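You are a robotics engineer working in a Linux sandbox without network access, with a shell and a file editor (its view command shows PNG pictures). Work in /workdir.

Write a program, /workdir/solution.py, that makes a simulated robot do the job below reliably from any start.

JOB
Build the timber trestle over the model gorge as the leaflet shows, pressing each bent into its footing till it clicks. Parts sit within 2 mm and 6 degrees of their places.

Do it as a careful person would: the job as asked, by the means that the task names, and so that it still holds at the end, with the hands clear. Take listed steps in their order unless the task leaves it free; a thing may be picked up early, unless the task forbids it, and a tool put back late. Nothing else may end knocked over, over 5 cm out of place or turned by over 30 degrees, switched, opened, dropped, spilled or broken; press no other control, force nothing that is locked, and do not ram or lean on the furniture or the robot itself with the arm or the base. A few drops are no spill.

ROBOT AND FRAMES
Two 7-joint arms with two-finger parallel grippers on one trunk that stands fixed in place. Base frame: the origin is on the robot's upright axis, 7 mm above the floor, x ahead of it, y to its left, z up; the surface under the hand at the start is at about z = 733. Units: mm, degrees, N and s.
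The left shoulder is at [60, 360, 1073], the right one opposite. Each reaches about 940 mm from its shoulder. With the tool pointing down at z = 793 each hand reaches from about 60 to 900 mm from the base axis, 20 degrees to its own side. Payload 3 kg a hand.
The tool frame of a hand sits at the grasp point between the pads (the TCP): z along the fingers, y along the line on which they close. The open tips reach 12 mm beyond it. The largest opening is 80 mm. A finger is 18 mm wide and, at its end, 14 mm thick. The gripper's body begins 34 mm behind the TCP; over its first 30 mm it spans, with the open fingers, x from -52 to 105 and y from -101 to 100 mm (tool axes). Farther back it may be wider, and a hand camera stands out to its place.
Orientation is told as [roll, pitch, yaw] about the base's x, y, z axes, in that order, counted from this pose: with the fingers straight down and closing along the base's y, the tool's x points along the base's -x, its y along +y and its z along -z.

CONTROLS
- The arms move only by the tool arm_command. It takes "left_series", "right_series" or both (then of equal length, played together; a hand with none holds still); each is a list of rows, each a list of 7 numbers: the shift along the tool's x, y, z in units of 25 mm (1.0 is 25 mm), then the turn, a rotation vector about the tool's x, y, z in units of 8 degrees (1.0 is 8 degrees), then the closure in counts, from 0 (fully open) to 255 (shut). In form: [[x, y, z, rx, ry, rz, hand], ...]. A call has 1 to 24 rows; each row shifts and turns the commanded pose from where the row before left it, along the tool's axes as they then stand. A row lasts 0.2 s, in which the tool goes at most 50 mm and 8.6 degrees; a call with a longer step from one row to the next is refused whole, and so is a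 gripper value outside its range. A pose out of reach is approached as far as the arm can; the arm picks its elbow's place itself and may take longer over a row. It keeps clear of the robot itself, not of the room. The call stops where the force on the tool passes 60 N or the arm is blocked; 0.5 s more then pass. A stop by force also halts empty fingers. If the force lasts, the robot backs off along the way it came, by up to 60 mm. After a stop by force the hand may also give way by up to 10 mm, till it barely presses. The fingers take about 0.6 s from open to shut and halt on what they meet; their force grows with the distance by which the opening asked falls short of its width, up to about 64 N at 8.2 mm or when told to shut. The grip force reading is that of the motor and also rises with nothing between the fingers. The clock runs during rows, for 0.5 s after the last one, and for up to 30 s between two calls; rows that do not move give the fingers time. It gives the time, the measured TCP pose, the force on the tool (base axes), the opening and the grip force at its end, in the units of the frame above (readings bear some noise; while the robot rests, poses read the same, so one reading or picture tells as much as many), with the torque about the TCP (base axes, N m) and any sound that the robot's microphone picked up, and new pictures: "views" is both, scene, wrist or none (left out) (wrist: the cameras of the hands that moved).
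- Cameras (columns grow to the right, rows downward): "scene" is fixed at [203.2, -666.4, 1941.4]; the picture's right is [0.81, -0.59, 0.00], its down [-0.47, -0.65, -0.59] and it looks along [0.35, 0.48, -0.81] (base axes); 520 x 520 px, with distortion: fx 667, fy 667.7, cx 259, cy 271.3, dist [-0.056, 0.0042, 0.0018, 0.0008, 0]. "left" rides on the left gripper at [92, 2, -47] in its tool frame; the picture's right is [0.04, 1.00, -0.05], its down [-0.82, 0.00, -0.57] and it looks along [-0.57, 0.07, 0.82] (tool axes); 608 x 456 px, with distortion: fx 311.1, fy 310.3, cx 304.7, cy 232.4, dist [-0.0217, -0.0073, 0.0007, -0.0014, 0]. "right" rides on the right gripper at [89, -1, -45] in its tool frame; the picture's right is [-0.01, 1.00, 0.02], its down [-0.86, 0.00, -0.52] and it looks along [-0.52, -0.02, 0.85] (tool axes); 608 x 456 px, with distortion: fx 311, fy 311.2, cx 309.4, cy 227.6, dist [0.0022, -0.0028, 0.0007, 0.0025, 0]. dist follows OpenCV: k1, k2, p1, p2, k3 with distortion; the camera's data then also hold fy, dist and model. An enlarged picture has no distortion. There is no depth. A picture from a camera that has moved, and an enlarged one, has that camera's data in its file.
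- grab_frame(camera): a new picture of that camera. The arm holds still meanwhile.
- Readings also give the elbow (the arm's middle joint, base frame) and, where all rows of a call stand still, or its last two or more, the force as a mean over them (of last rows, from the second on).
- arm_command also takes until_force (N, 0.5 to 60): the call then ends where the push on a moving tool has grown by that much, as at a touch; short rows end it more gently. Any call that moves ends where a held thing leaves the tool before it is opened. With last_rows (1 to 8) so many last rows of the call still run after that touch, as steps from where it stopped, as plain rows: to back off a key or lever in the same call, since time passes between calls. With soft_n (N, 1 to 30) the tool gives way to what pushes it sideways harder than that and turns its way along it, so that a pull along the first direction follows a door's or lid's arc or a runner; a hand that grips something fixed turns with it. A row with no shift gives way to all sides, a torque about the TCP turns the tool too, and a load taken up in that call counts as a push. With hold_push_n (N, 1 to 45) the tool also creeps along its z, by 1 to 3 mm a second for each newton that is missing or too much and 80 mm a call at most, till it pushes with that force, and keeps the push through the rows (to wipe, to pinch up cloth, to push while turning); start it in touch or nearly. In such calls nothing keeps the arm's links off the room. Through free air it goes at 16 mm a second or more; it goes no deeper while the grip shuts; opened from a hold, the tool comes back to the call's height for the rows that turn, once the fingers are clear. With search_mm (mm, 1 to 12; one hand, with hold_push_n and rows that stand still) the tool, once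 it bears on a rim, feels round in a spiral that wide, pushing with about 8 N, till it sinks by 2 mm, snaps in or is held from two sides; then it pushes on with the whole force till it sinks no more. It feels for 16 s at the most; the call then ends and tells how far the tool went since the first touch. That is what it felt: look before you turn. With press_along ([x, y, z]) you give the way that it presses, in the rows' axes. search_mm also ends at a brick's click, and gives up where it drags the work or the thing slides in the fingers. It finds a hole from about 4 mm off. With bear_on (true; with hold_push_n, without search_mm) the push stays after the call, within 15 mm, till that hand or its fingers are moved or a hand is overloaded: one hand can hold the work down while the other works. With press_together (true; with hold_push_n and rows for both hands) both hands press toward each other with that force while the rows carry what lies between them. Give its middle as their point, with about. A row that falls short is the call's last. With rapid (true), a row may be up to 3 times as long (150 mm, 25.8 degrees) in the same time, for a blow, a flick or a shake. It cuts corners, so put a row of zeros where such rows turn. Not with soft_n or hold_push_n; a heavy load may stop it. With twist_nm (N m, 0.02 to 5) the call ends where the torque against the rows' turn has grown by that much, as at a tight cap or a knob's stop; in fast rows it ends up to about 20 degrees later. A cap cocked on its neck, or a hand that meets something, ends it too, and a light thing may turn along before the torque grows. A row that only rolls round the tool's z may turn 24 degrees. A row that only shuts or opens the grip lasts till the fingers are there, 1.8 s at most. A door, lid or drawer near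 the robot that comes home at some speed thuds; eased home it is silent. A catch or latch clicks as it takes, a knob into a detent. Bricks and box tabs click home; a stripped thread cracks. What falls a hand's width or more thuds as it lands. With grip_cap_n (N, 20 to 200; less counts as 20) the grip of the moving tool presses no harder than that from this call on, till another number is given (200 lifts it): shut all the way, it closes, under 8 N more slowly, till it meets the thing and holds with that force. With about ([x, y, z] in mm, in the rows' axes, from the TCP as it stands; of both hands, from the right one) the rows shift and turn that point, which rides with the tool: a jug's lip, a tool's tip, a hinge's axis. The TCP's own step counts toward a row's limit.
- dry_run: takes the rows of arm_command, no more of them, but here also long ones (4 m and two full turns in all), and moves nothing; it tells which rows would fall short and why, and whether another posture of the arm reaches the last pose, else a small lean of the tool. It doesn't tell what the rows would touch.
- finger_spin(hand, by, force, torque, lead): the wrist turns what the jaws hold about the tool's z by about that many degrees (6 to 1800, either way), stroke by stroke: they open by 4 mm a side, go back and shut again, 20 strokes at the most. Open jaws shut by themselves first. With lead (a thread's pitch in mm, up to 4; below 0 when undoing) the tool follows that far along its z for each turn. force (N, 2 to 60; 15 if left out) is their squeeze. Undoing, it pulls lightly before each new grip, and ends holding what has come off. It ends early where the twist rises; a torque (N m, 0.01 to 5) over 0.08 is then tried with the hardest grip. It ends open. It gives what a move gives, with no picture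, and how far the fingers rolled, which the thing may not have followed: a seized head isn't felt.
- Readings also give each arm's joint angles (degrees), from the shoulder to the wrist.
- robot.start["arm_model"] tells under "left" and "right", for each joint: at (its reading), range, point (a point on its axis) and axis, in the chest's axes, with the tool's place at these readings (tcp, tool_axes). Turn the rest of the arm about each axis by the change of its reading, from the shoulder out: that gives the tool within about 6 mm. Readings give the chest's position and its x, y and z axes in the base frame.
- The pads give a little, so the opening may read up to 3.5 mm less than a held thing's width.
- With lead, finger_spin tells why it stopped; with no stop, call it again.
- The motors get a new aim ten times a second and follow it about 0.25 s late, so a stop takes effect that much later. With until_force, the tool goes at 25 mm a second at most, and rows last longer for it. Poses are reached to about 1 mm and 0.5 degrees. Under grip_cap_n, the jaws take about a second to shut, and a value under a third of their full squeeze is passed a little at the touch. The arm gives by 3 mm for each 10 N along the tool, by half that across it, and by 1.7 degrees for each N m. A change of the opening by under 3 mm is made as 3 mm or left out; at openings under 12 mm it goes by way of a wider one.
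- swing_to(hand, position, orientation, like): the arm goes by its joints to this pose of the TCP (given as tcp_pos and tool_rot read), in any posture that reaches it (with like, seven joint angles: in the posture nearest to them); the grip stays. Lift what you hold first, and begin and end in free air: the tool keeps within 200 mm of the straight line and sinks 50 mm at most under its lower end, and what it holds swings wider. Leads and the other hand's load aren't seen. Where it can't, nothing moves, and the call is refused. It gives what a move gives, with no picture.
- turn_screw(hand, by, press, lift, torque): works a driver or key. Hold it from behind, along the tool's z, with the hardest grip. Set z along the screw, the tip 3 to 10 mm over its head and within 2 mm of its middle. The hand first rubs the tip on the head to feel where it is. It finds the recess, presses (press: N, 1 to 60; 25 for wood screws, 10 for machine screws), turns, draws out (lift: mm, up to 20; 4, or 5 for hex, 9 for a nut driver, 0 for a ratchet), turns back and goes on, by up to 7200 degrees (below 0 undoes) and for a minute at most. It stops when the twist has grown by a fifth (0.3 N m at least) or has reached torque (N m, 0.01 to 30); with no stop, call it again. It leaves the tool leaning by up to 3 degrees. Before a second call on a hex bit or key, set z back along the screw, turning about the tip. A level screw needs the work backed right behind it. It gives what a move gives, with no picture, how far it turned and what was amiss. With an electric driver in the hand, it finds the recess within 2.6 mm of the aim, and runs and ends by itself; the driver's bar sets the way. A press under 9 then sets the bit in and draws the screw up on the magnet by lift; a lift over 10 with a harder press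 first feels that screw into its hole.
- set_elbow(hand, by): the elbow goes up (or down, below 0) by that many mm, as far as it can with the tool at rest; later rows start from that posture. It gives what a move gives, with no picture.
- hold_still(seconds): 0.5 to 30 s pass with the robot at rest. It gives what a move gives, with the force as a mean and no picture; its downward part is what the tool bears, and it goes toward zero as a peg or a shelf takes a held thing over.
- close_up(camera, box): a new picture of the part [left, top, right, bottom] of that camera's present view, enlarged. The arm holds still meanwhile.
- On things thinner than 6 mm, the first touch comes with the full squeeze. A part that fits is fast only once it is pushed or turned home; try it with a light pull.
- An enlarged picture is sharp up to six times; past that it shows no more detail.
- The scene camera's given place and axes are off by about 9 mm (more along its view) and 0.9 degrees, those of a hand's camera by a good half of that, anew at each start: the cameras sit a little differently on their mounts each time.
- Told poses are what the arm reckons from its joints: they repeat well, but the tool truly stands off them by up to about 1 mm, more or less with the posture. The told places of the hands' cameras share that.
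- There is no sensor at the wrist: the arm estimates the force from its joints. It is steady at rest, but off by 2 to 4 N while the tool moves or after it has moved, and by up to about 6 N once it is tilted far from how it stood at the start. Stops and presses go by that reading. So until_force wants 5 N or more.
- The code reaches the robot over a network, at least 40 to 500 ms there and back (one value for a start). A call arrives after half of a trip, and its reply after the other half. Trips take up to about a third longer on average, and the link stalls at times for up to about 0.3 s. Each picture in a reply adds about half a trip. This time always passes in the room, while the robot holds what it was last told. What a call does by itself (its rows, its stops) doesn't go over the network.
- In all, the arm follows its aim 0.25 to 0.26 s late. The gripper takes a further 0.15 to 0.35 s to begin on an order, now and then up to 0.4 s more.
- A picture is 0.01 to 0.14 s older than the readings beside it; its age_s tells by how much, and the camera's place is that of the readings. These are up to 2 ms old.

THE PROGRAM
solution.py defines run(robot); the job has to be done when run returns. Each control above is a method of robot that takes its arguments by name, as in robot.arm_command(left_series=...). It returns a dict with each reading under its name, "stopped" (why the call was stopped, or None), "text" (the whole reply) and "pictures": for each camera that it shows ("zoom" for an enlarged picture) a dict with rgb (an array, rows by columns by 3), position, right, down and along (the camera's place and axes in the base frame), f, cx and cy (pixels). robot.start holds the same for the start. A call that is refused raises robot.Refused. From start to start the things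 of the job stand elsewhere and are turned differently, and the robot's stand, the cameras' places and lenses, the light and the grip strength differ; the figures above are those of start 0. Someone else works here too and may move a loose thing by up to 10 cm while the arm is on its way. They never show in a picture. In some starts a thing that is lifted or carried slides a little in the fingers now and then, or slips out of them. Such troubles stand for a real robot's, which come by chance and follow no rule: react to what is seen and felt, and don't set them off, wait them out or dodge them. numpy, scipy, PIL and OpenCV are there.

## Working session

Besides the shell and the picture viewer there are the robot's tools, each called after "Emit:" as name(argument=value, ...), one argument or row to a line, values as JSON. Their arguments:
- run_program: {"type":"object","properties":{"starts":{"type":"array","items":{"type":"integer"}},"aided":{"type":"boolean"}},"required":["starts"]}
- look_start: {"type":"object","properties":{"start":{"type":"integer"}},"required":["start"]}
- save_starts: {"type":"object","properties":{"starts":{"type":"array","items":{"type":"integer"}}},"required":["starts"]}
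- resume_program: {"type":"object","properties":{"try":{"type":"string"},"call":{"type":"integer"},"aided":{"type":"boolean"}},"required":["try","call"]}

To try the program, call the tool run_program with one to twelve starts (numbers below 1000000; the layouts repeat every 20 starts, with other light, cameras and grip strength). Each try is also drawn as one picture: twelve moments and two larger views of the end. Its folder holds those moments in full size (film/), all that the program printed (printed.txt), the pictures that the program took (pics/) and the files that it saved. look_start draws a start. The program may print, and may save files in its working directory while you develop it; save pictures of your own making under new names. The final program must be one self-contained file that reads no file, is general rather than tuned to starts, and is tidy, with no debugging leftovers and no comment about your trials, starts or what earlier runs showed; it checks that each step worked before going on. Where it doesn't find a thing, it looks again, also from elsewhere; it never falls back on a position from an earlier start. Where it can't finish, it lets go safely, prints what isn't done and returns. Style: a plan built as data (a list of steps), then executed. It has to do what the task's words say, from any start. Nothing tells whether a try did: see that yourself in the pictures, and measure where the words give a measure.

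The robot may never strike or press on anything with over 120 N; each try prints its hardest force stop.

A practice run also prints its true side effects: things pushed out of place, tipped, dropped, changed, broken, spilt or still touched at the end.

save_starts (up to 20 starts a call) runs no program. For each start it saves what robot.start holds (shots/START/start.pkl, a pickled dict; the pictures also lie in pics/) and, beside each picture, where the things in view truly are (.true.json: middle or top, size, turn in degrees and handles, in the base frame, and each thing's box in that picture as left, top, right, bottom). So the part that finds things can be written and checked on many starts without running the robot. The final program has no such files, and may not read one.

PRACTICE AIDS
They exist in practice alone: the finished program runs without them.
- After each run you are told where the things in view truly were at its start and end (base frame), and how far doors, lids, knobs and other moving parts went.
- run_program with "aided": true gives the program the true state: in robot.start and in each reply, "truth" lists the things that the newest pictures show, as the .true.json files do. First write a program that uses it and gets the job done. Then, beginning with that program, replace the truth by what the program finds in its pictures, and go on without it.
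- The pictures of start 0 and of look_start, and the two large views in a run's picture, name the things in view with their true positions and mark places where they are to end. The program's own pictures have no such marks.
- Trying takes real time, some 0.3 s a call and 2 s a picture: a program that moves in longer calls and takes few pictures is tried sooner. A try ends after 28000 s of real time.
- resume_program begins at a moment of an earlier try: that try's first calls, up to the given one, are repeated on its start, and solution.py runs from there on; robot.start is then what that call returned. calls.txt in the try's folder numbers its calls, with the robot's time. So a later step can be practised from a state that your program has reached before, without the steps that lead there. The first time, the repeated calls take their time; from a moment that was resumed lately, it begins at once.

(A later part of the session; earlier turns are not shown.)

Emit:
run_program(
  starts=[64,69,73,75,12,78,66,71,77,79],
  aided=true,
)

```text
start 64: the program ran to its end; ended at 1516 s after 814 calls; force stops 0; side effects: none; picture: runs/022_start64/film.png
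truly, at the start (base frame, mm): stone abutment middle [734.0, -268.0, 763.0], turned 29.0 degrees; fire barrel platform middle [576.0, 273.0, 748.0], turned 150.0 degrees; stone abutment middle [776.0, -238.0, 750.0], turned -7.0 degrees; fire barrel platform middle [527.0, 14.0, 763.0], turned 137.0 degrees; stringer span middle [537.0, -302.0, 760.0], turned -94.0 degrees; stringer span middle [593.0, -306.0, 760.0], turned -94.0 degrees; stringer span middle [648.0, -310.0, 760.0], turned -94.0 degrees; bridge track middle [581.0, -69.0, 766.0], turned -94.0 degrees; short trestle bent middle [604.0, 220.0, 774.0], turned 90.0 degrees; medium trestle bent middle [710.0, 148.0, 783.0], turned 86.0 degrees; tall trestle bent middle [585.0, 98.0, 790.0], turned 94.0 degrees; medium trestle bent middle [709.0, 182.0, 783.0], turned 90.0 degrees; short trestle bent middle [600.0, 161.0, 774.0], turned 86.0 degrees; contact cleaner can middle [665.0, 331.0, 806.0], turned -139.0 degrees; model gorge middle [662.0, -75.0, 788.0], turned -94.0 degrees; rail cleaner bottle middle [867.0, 373.0, 816.0], turned -38.0 degrees
truly, at the end (base frame, mm): stone abutment middle [652.0, -209.0, 826.0], turned 86.0 degrees; fire barrel platform middle [686.0, -125.0, 844.0], turned -95.0 degrees; stone abutment middle [672.0, 58.0, 826.0], turned 86.0 degrees; fire barrel platform middle [638.0, -25.0, 844.0], turned 175.0 degrees; stringer span middle [669.0, 21.0, 840.0], turned -94.0 degrees; stringer span middle [662.0, -75.0, 840.0], turned -94.0 degrees; stringer span middle [655.0, -171.0, 840.0], turned -94.0 degrees; bridge track middle [662.0, -75.0, 847.0], turned -94.0 degrees; short trestle bent middle [669.0, 21.0, 818.0], turned 86.0 degrees; medium trestle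 bent middle [658.0, -123.0, 808.0], turned 86.0 degrees; tall trestle bent middle [662.0, -75.0, 802.0], turned 86.0 degrees; medium trestle bent middle [665.0, -27.0, 808.0], turned 85.0 degrees; short trestle bent middle [655.0, -171.0, 818.0], turned 86.0 degrees
Setback (fit the abutment on the left): it is no longer where it was.
The trestle is built.

start 69: the program ran to its end; ended at 1531 s after 841 calls; force stops 0; side effects: none; picture: runs/022_start69/film.png
truly, at the start (base frame, mm): stone abutment middle [781.0, -194.0, 759.0], turned 23.0 degrees; fire barrel platform middle [520.0, 227.0, 746.0], turned -108.0 degrees; stone abutment middle [822.0, -352.0, 746.0], turned 134.0 degrees; fire barrel platform middle [523.0, -87.0, 746.0], turned -103.0 degrees; stringer span middle [579.0, -299.0, 756.0], turned -91.0 degrees; stringer span middle [635.0, -300.0, 756.0], turned -91.0 degrees; stringer span middle [691.0, -300.0, 756.0], turned -91.0 degrees; bridge track middle [609.0, -63.0, 763.0], turned -91.0 degrees; short trestle bent middle [614.0, 212.0, 770.0], turned 89.0 degrees; medium trestle bent middle [724.0, 163.0, 780.0], turned 89.0 degrees; tall trestle bent middle [626.0, 106.0, 787.0], turned 94.0 degrees; medium trestle bent middle [731.0, 234.0, 780.0], turned 105.0 degrees; short trestle bent middle [613.0, 169.0, 770.0], turned 89.0 degrees; model gorge middle [690.0, -64.0, 784.0], turned -91.0 degrees; trestle board middle [669.0, -64.0, 748.0], turned -91.0 degrees; contact cleaner can middle [870.0, 351.0, 802.0], turned 52.0 degrees
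truly, at the end (base frame, mm): stone abutment middle [689.0, -198.0, 823.0], turned 89.0 degrees; fire barrel platform middle [717.0, -113.0, 841.0], turned 90.0 degrees; fire barrel platform middle [663.0, -15.0, 841.0], turned -91.0 degrees; stringer span middle [691.0, 32.0, 837.0], turned -91.0 degrees; stringer span middle [690.0, -64.0, 837.0], turned -91.0 degrees; stringer span middle [689.0, -160.0, 837.0], turned -91.0 degrees; bridge track middle [690.0, -64.0, 844.0], turned -91.0 degrees; short trestle bent middle [691.0, 33.0, 815.0], turned 89.0 degrees; medium trestle bent middle [689.0, -112.0, 805.0], turned 89.0 degrees; tall trestle bent middle [690.0, -64.0, 799.0], turned 89.0 degrees; medium trestle bent middle [690.0, -16.0, 805.0], turned 89.0 degrees; short trestle bent middle [689.0, -160.0, 815.0], turned 90.0 degrees
Setback (fit the track in the middle): stopped in row 7 (right hand): the held thing left the tool; the commanded pose is now the measured one.
Setback (fit the platform on the left): it is no longer where it was.
Setback (fit the platform on the right): stopped in row 12 (right hand): the held thing left the tool; the commanded pose is now the measured one.
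Setback (fit the platform on the right): it has slid too far in the fingers.
The trestle is built.

start 73: the program ran to its end; ended at 1301 s after 719 calls; force stops 0; side effects: none; picture: runs/022_start73/film.png
truly, at the start (base frame, mm): stone abutment middle [817.0, -231.0, 764.0], turned 122.0 degrees; fire barrel platform middle [671.0, 214.0, 765.0], turned -176.0 degrees; stone abutment middle [767.0, -426.0, 751.0], turned -107.0 degrees; fire barrel platform middle [535.0, 179.0, 751.0], turned -68.0 degrees; stringer span middle [614.0, -323.0, 761.0], turned -88.0 degrees; stringer span middle [670.0, -321.0, 761.0], turned -88.0 degrees; stringer span middle [725.0, -318.0, 761.0], turned -88.0 degrees; bridge track middle [632.0, -86.0, 767.0], turned -88.0 degrees; short trestle bent middle [598.0, 199.0, 775.0], turned 106.0 degrees; medium trestle bent middle [735.0, 144.0, 785.0], turned 92.0 degrees; tall trestle bent middle [626.0, 101.0, 792.0], turned 92.0 degrees; medium trestle bent middle [740.0, 214.0, 785.0], turned 92.0 degrees; short trestle bent middle [615.0, 128.0, 775.0], turned 104.0 degrees; model gorge middle [712.0, -83.0, 789.0], turned -88.0 degrees; trestle board middle [691.0, -84.0, 753.0], turned -88.0 degrees
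truly, at the end (base frame, mm): stone abutment middle [717.0, -217.0, 828.0], turned 93.0 degrees; fire barrel platform middle [682.0, -36.0, 845.0], turned -178.0 degrees; stone abutment middle [706.0, 50.0, 828.0], turned -88.0 degrees; fire barrel platform middle [741.0, -130.0, 845.0], turned -179.0 degrees; stringer span middle [708.0, 13.0, 842.0], turned -87.0 degrees; stringer span middle [712.0, -83.0, 842.0], turned -88.0 degrees; stringer span middle [716.0, -180.0, 842.0], turned -88.0 degrees; bridge track middle [712.0, -84.0, 849.0], turned -88.0 degrees; short trestle bent middle [708.0, 13.0, 820.0], turned 93.0 degrees; medium trestle bent middle [710.0, -35.0, 810.0], turned 92.0 degrees; tall trestle bent middle [712.0, -83.0, 803.0], turned 92.0 degrees; medium trestle bent middle [714.0, -131.0, 810.0], turned 92.0 degrees; short trestle bent middle [716.0, -179.0, 820.0], turned 92.0 degrees
Setback (fit the platform on the right): it has slid too far in the fingers.
The trestle is built.

start 75: the program ran to its end; ended at 1139 s after 603 calls; force stops 0; side effects: none; picture: runs/022_start75/film.png
truly, at the start (base frame, mm): stone abutment middle [868.0, -329.0, 747.0], turned 133.0 degrees; fire barrel platform middle [553.0, 237.0, 747.0], turned 0.0 degrees; stone abutment middle [821.0, -385.0, 760.0], turned -133.0 degrees; fire barrel platform middle [530.0, 19.0, 747.0], turned 140.0 degrees; stringer span middle [611.0, -337.0, 757.0], turned -88.0 degrees; stringer span middle [667.0, -335.0, 757.0], turned -88.0 degrees; stringer span middle [723.0, -333.0, 757.0], turned -88.0 degrees; bridge track middle [629.0, -99.0, 763.0], turned -88.0 degrees; short trestle bent middle [628.0, 199.0, 771.0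], turned 84.0 degrees; medium trestle bent middle [735.0, 148.0, 781.0], turned 85.0 degrees; tall trestle bent middle [624.0, 90.0, 788.0], turned 92.0 degrees; medium trestle bent middle [732.0, 181.0, 781.0], turned 93.0 degrees; short trestle bent middle [623.0, 133.0, 771.0], turned 92.0 degrees; model gorge middle [711.0, -96.0, 785.0], turned -88.0 degrees; trestle board middle [689.0, -97.0, 749.0], turned -88.0 degrees
truly, at the end (base frame, mm): stone abutment middle [706.0, 38.0, 824.0], turned 92.0 degrees; fire barrel platform middle [681.0, -49.0, 842.0], turned 2.0 degrees; fire barrel platform middle [741.0, -144.0, 842.0], turned 92.0 degrees; stringer span middle [711.0, -96.0, 838.0], turned -88.0 degrees; stringer span middle [714.0, -193.0, 838.0], turned -88.0 degrees; stringer span middle [708.0, 0.0, 838.0], turned -88.0 degrees; bridge track middle [711.0, -96.0, 845.0], turned -88.0 degrees; short trestle bent middle [707.0, 0.0, 816.0], turned 92.0 degrees; medium trestle bent middle [712.0, -145.0, 806.0], turned 92.0 degrees; tall trestle bent middle [711.0, -96.0, 799.0], turned 92.0 degrees; medium trestle bent middle [709.0, -48.0, 806.0], turned 92.0 degrees; short trestle bent middle [714.0, -193.0, 816.0], turned 92.0 degrees
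The trestle is built.

start 12: the program ran to its end; ended at 1320 s after 810 calls; force stops 0; side effects: none; picture: runs/022_start12/film.png
truly, at the start (base frame, mm): stone abutment middle [809.0, 71.0, 756.0], turned -105.0 degrees; fire barrel platform middle [687.0, 297.0, 756.0], turned -56.0 degrees; stone abutment middle [806.0, -124.0, 756.0], turned 73.0 degrees; fire barrel platform middle [566.0, -73.0, 743.0], turned -81.0 degrees; stringer span middle [636.0, -126.0, 753.0], turned -87.0 degrees; stringer span middle [690.0, -123.0, 753.0], turned -87.0 degrees; stringer span middle [743.0, -120.0, 753.0], turned -87.0 degrees; bridge track middle [649.0, 103.0, 759.0], turned -87.0 degrees; short trestle bent middle [616.0, 355.0, 766.0], turned 85.0 degrees; medium trestle bent middle [749.0, 345.0, 776.0], turned 87.0 degrees; tall trestle bent middle [640.0, 285.0, 782.0], turned 93.0 degrees; medium trestle bent middle [720.0, 387.0, 776.0], turned 112.0 degrees; short trestle bent middle [638.0, 327.0, 766.0], turned 93.0 degrees
truly, at the end (base frame, mm): stone abutment middle [719.0, 236.0, 817.0], turned -87.0 degrees; fire barrel platform middle [757.0, 62.0, 834.0], turned 4.0 degrees; stone abutment middle [734.0, -22.0, 817.0], turned 93.0 degrees; fire barrel platform middle [697.0, 152.0, 834.0], turned -87.0 degrees; stringer span middle [722.0, 200.0, 831.0], turned -87.0 degrees; stringer span middle [732.0, 14.0, 831.0], turned -86.0 degrees; stringer span middle [727.0, 107.0, 831.0], turned -85.0 degrees; bridge track middle [727.0, 107.0, 838.0], turned -87.0 degrees; short trestle bent middle [732.0, 14.0, 809.0], turned 93.0 degrees; medium trestle bent middle [730.0, 61.0, 800.0], turned 93.0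 degrees; tall trestle bent middle [727.0, 107.0, 794.0], turned 93.0 degrees; medium trestle bent middle [724.0, 154.0, 800.0], turned 94.0 degrees; short trestle bent middle [721.0, 200.0, 809.0], turned 93.0 degrees
The trestle is built.

start 78: the program ran to its end; ended at 1458 s after 650 calls; force stops 0; side effects: none; picture: runs/022_start78/film.png
truly, at the start (base frame, mm): stone abutment middle [815.0, -334.0, 756.0], turned -35.0 degrees; fire barrel platform middle [608.0, 284.0, 744.0], turned 94.0 degrees; stone abutment middle [908.0, -326.0, 743.0], turned 152.0 degrees; fire barrel platform middle [505.0, -24.0, 744.0], turned 11.0 degrees; stringer span middle [643.0, -307.0, 753.0], turned -88.0 degrees; stringer span middle [697.0, -305.0, 753.0], turned -88.0 degrees; stringer span middle [750.0, -303.0, 753.0], turned -88.0 degrees; bridge track middle [661.0, -79.0, 759.0], turned -88.0 degrees; short trestle bent middle [629.0, 199.0, 767.0], turned 96.0 degrees; medium trestle bent middle [761.0, 142.0, 776.0], turned 92.0 degrees; tall trestle bent middle [657.0, 116.0, 782.0], turned 97.0 degrees; medium trestle bent middle [772.0, 172.0, 776.0], turned 78.0 degrees; short trestle bent middle [647.0, 165.0, 767.0], turned 109.0 degrees; rail cleaner bottle middle [766.0, -485.0, 811.0], turned -165.0 degrees; model gorge middle [738.0, -77.0, 780.0], turned -88.0 degrees; trestle board middle [718.0, -77.0, 745.0], turned -88.0 degrees
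truly, at the end (base frame, mm): stone abutment middle [734.0, 52.0, 817.0], turned -88.0 degrees; fire barrel platform middle [767.0, -122.0, 834.0], turned -88.0 degrees; stone abutment middle [743.0, -205.0, 817.0], turned -88.0 degrees; fire barrel platform middle [710.0, -31.0, 834.0], turned 3.0 degrees; stringer span middle [735.0, 16.0, 831.0], turned -88.0 degrees; stringer span middle [742.0, -168.0, 831.0], turned -88.0 degrees; stringer span middle [738.0, -76.0, 831.0], turned -88.0 degrees; bridge track middle [738.0, -76.0, 838.0], turned -88.0 degrees; short trestle bent middle [735.0, 16.0, 809.0], turned 92.0 degrees; medium trestle bent middle [740.0, -123.0, 800.0], turned 92.0 degrees; tall trestle bent middle [738.0, -76.0, 794.0], turned 92.0 degrees; medium trestle bent middle [737.0, -30.0, 800.0], turned 92.0 degrees; short trestle bent middle [742.0, -169.0, 809.0], turned 92.0 degrees
The trestle is built.

start 66: the program ran to its end; ended at 2102 s after 1051 calls; force stops 0; side effects: none; picture: runs/022_start66/film.png
truly, at the start (base frame, mm): stone abutment middle [807.0, -339.0, 745.0], turned 160.0 degrees; fire barrel platform middle [552.0, 127.0, 746.0], turned -176.0 degrees; stone abutment middle [837.0, -251.0, 758.0], turned 161.0 degrees; fire barrel platform middle [561.0, -212.0, 746.0], turned 45.0 degrees; stringer span middle [650.0, -218.0, 755.0], turned -86.0 degrees; stringer span middle [704.0, -215.0, 755.0], turned -86.0 degrees; stringer span middle [757.0, -211.0, 755.0], turned -86.0 degrees; bridge track middle [660.0, 9.0, 761.0], turned -86.0 degrees; short trestle bent middle [621.0, 289.0, 769.0], turned 83.0 degrees; medium trestle bent middle [753.0, 234.0, 778.0], turned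 94.0 degrees; tall trestle bent middle [650.0, 189.0, 785.0], turned 94.0 degrees; medium trestle bent middle [747.0, 295.0, 778.0], turned 100.0 degrees; short trestle bent middle [647.0, 231.0, 769.0], turned 94.0 degrees; contact cleaner can middle [685.0, -489.0, 802.0], turned 151.0 degrees; model gorge middle [738.0, 15.0, 782.0], turned -86.0 degrees; trestle board middle [718.0, 13.0, 747.0], turned -86.0 degrees
truly, at the end (base frame, mm): stone abutment middle [729.0, 143.0, 819.0], turned 94.0 degrees; fire barrel platform middle [768.0, -30.0, 836.0], turned -176.0 degrees; stone abutment middle [747.0, -114.0, 819.0], turned 94.0 degrees; fire barrel platform middle [708.0, 59.0, 836.0], turned 94.0 degrees; stringer span middle [731.0, 107.0, 833.0], turned -86.0 degrees; stringer span middle [744.0, -78.0, 833.0], turned -84.0 degrees; stringer span middle [737.0, 14.0, 833.0], turned -88.0 degrees; bridge track middle [799.0, 37.0, 806.0], turned -135.0 degrees; short trestle bent middle [731.0, 107.0, 811.0], turned 94.0 degrees; medium trestle bent middle [741.0, -32.0, 802.0], turned 94.0 degrees; tall trestle bent middle [737.0, 14.0, 796.0], turned 94.0 degrees; medium trestle bent middle [734.0, 60.0, 802.0], turned 94.0 degrees; short trestle bent middle [744.0, -78.0, 811.0], turned 94.0 degrees; contact cleaner can middle [685.0, -489.0, 802.0], turned 151.0 degrees
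Setback (check the track in the middle): it does not sit right.
Setback (check the track in the middle): it is no longer where it was.
Stopped: a loose track was not found. Not done: check the track in the middle; check the platform on the left.

start 71: the program ran to its end; ended at 1390 s after 742 calls; force stops 0; side effects: none; picture: runs/022_start71/film.png
truly, at the start (base frame, mm): stone abutment middle [797.0, -279.0, 766.0], turned -103.0 degrees; fire barrel platform middle [566.0, 73.0, 767.0], turned 115.0 degrees; stone abutment middle [828.0, -140.0, 766.0], turned 16.0 degrees; fire barrel platform middle [545.0, -213.0, 753.0], turned -127.0 degrees; stringer span middle [633.0, -235.0, 763.0], turned -84.0 degrees; stringer span middle [689.0, -229.0, 763.0], turned -84.0 degrees; stringer span middle [746.0, -222.0, 763.0], turned -84.0 degrees; bridge track middle [633.0, 7.0, 769.0], turned -84.0 degrees; short trestle bent middle [596.0, 266.0, 777.0], turned 105.0 degrees; medium trestle bent middle [713.0, 267.0, 787.0], turned 110.0 degrees; tall trestle bent middle [604.0, 178.0, 794.0], turned 87.0 degrees; medium trestle bent middle [703.0, 311.0, 787.0], turned 111.0 degrees; short trestle bent middle [596.0, 220.0, 777.0], turned 93.0 degrees; model gorge middle [715.0, 16.0, 792.0], turned -84.0 degrees; trestle board middle [694.0, 13.0, 754.0], turned -84.0 degrees
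truly, at the end (base frame, mm): stone abutment middle [730.0, -120.0, 831.0], turned -85.0 degrees; fire barrel platform middle [748.0, -30.0, 849.0], turned 96.0 degrees; stone abutment middle [700.0, 151.0, 831.0], turned 96.0 degrees; fire barrel platform middle [681.0, 61.0, 849.0], turned -84.0 degrees; stringer span middle [715.0, 16.0, 845.0], turned -83.0 degrees; stringer span middle [704.0, 113.0, 845.0], turned -83.0 degrees; stringer span middle [725.0, -82.0, 845.0], turned -84.0 degrees; bridge track middle [714.0, 15.0, 852.0], turned -84.0 degrees; short trestle bent middle [704.0, 113.0, 822.0], turned 96.0 degrees; medium trestle bent middle [709.0, 64.0, 813.0], turned 96.0 degrees; tall trestle bent middle [715.0, 16.0, 806.0], turned 96.0 degrees; medium trestle bent middle [720.0, -33.0, 813.0], turned 96.0 degrees; short trestle bent middle [725.0, -82.0, 822.0], turned 97.0 degrees
Setback (fit the platform on the left): it did not come up with the fingers.
The trestle is built.

start 77: the program ran to its end; ended at 1154 s after 669 calls; force stops 0; side effects: none; picture: runs/022_start77/film.png
truly, at the start (base frame, mm): stone abutment middle [792.0, -287.0, 755.0], turned -9.0 degrees; fire barrel platform middle [541.0, 278.0, 755.0], turned 165.0 degrees; stone abutment middle [785.0, -413.0, 755.0], turned 93.0 degrees; fire barrel platform middle [465.0, -257.0, 755.0], turned 115.0 degrees; stringer span middle [564.0, -295.0, 765.0], turned -92.0 degrees; stringer span middle [620.0, -297.0, 765.0], turned -92.0 degrees; stringer span middle [676.0, -299.0, 765.0], turned -92.0 degrees; bridge track middle [601.0, -59.0, 771.0], turned -92.0 degrees; short trestle bent middle [612.0, 235.0, 779.0], turned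 90.0 degrees; medium trestle bent middle [725.0, 179.0, 789.0], turned 88.0 degrees; tall trestle bent middle [626.0, 106.0, 796.0], turned 84.0 degrees; medium trestle bent middle [710.0, 236.0, 789.0], turned 81.0 degrees; short trestle bent middle [605.0, 190.0, 779.0], turned 84.0 degrees; model gorge middle [682.0, -63.0, 793.0], turned -92.0 degrees; trestle board middle [661.0, -62.0, 757.0], turned -92.0 degrees; rail cleaner bottle middle [540.0, -490.0, 822.0], turned -117.0 degrees
truly, at the end (base frame, mm): stone abutment middle [687.0, 72.0, 832.0], turned 88.0 degrees; fire barrel platform middle [708.0, -111.0, 850.0], turned 87.0 degrees; stone abutment middle [677.0, -197.0, 832.0], turned 88.0 degrees; fire barrel platform middle [656.0, -13.0, 850.0], turned 177.0 degrees; stringer span middle [686.0, 35.0, 846.0], turned -93.0 degrees; stringer span middle [682.0, -62.0, 846.0], turned -92.0 degrees; stringer span middle [678.0, -159.0, 846.0], turned -92.0 degrees; bridge track middle [682.0, -62.0, 853.0], turned -92.0 degrees; short trestle bent middle [686.0, 34.0, 824.0], turned 87.0 degrees; medium trestle bent middle [684.0, -14.0, 814.0], turned 88.0 degrees; tall trestle bent middle [682.0, -62.0, 807.0], turned 88.0 degrees; medium trestle bent middle [680.0, -111.0, 814.0], turned 88.0 degrees; short trestle bent middle [678.0, -159.0, 824.0], turned 88.0 degrees; rail cleaner bottle middle [540.0, -490.0, 822.0], turned -117.0 degrees
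The trestle is built.

start 79: the program ran to its end; ended at 1334 s after 688 calls; force stops 0; side effects: none; picture: runs/022_start79/film.png
truly, at the start (base frame, mm): stone abutment middle [701.0, -364.0, 747.0], turned 152.0 degrees; fire barrel platform middle [504.0, 65.0, 748.0], turned -145.0 degrees; stone abutment middle [807.0, -267.0, 747.0], turned -138.0 degrees; fire barrel platform middle [474.0, -81.0, 748.0], turned 22.0 degrees; stringer span middle [575.0, -245.0, 757.0], turned -92.0 degrees; stringer span middle [629.0, -246.0, 757.0], turned -92.0 degrees; stringer span middle [683.0, -248.0, 757.0], turned -92.0 degrees; bridge track middle [608.0, -18.0, 763.0], turned -92.0 degrees; short trestle bent middle [625.0, 263.0, 771.0], turned 84.0 degrees; medium trestle bent middle [714.0, 219.0, 780.0], turned 86.0 degrees; tall trestle bent middle [596.0, 148.0, 787.0], turned 82.0 degrees; medium trestle bent middle [719.0, 264.0, 780.0], turned 101.0 degrees; short trestle bent middle [603.0, 225.0, 771.0], turned 91.0 degrees; rail cleaner bottle middle [661.0, 430.0, 814.0], turned -155.0 degrees; model gorge middle [686.0, -20.0, 784.0], turned -92.0 degrees; trestle board middle [666.0, -19.0, 749.0], turned -92.0 degrees
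truly, at the end (base frame, mm): stone abutment middle [682.0, -149.0, 821.0], turned 87.0 degrees; fire barrel platform middle [711.0, -67.0, 839.0], turned 178.0 degrees; stone abutment middle [690.0, 109.0, 821.0], turned -92.0 degrees; fire barrel platform middle [660.0, 27.0, 839.0], turned -2.0 degrees; stringer span middle [689.0, 73.0, 835.0], turned -91.0 degrees; stringer span middle [686.0, -20.0, 835.0], turned -92.0 degrees; stringer span middle [683.0, -113.0, 835.0], turned -92.0 degrees; bridge track middle [686.0, -20.0, 842.0], turned -92.0 degrees; short trestle bent middle [689.0, 73.0, 814.0], turned 89.0 degrees; medium trestle bent middle [684.0, -67.0, 804.0], turned 88.0 degrees; tall trestle bent middle [686.0, -20.0, 798.0], turned 88.0 degrees; medium trestle bent middle [687.0, 26.0, 804.0], turned 88.0 degrees; short trestle bent middle [683.0, -113.0, 814.0], turned 88.0 degrees; rail cleaner bottle middle [661.0, 430.0, 814.0], turned -155.0 degrees
Setback (fit the platform on the right): it has slid too far in the fingers.
The trestle is built.
```

```bash
cd /workdir && ls && ls src dev && wc -l src/*.py && ls tries 2>/dev/null | tail
```

```text
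dev
mont.py
pics
runs
shots
solution.py
src
start0
dev:
b1.py
b2.py
b3.py
cal40.pkl
cal41.pkl
cal42.pkl
cal43.pkl
cal44.pkl
cal45.pkl
cal46.pkl
cal47.pkl
cal48.pkl
cal49.pkl
cal50.pkl
cal51.pkl
cal52.pkl
cal53.pkl
cal54.pkl
cal55.pkl
cal56.pkl
cal57.pkl
cal58.pkl
cal59.pkl
data.py
e1.py
e2.py
e3.py
e4.py
e5.py
e6.py
lay.py
lg.sh
mg.py
mk.sh
mp.py
ov.py
p0.py
p1.py
rec.py
site40.pkl
site41.pkl
site42.pkl
site43.pkl
site44.pkl
site45.pkl
site46.pkl
site47.pkl
site48.pkl
site49.pkl
site50.pkl
site51.pkl
site52.pkl
site53.pkl
site54.pkl
site55.pkl
site56.pkl
site57.pkl
site58.pkl
site59.pkl
src_018
src_019
src_022
sub.py
t1.py
t10.py
t11.py
t12.py
t13.py
t14.py
t15.py
t16.py
t17.py
t18.py
t19.py
t2.py
t20.py
t21.py
t22.py
t23.py
t24.py
t25.py
t3.py
t30.py
t31.py
t32.py
t33.py
t34.py
t4.py
t5.py
t6.py
t7.py
t8.py
t9.py
tools.py
tr.py
ts.py
xlib.py

src:
10_geom.py
20_kit.py
30_vision.py
40_arm.py
50_site.py
60_grasp.py
70_survey.py
80_build.py
   175 src/10_geom.py
   175 src/20_kit.py
   396 src/30_vision.py
   236 src/40_arm.py
   253 src/50_site.py
   177 src/60_grasp.py
   338 src/70_survey.py
   321 src/80_build.py
  2071 total
```

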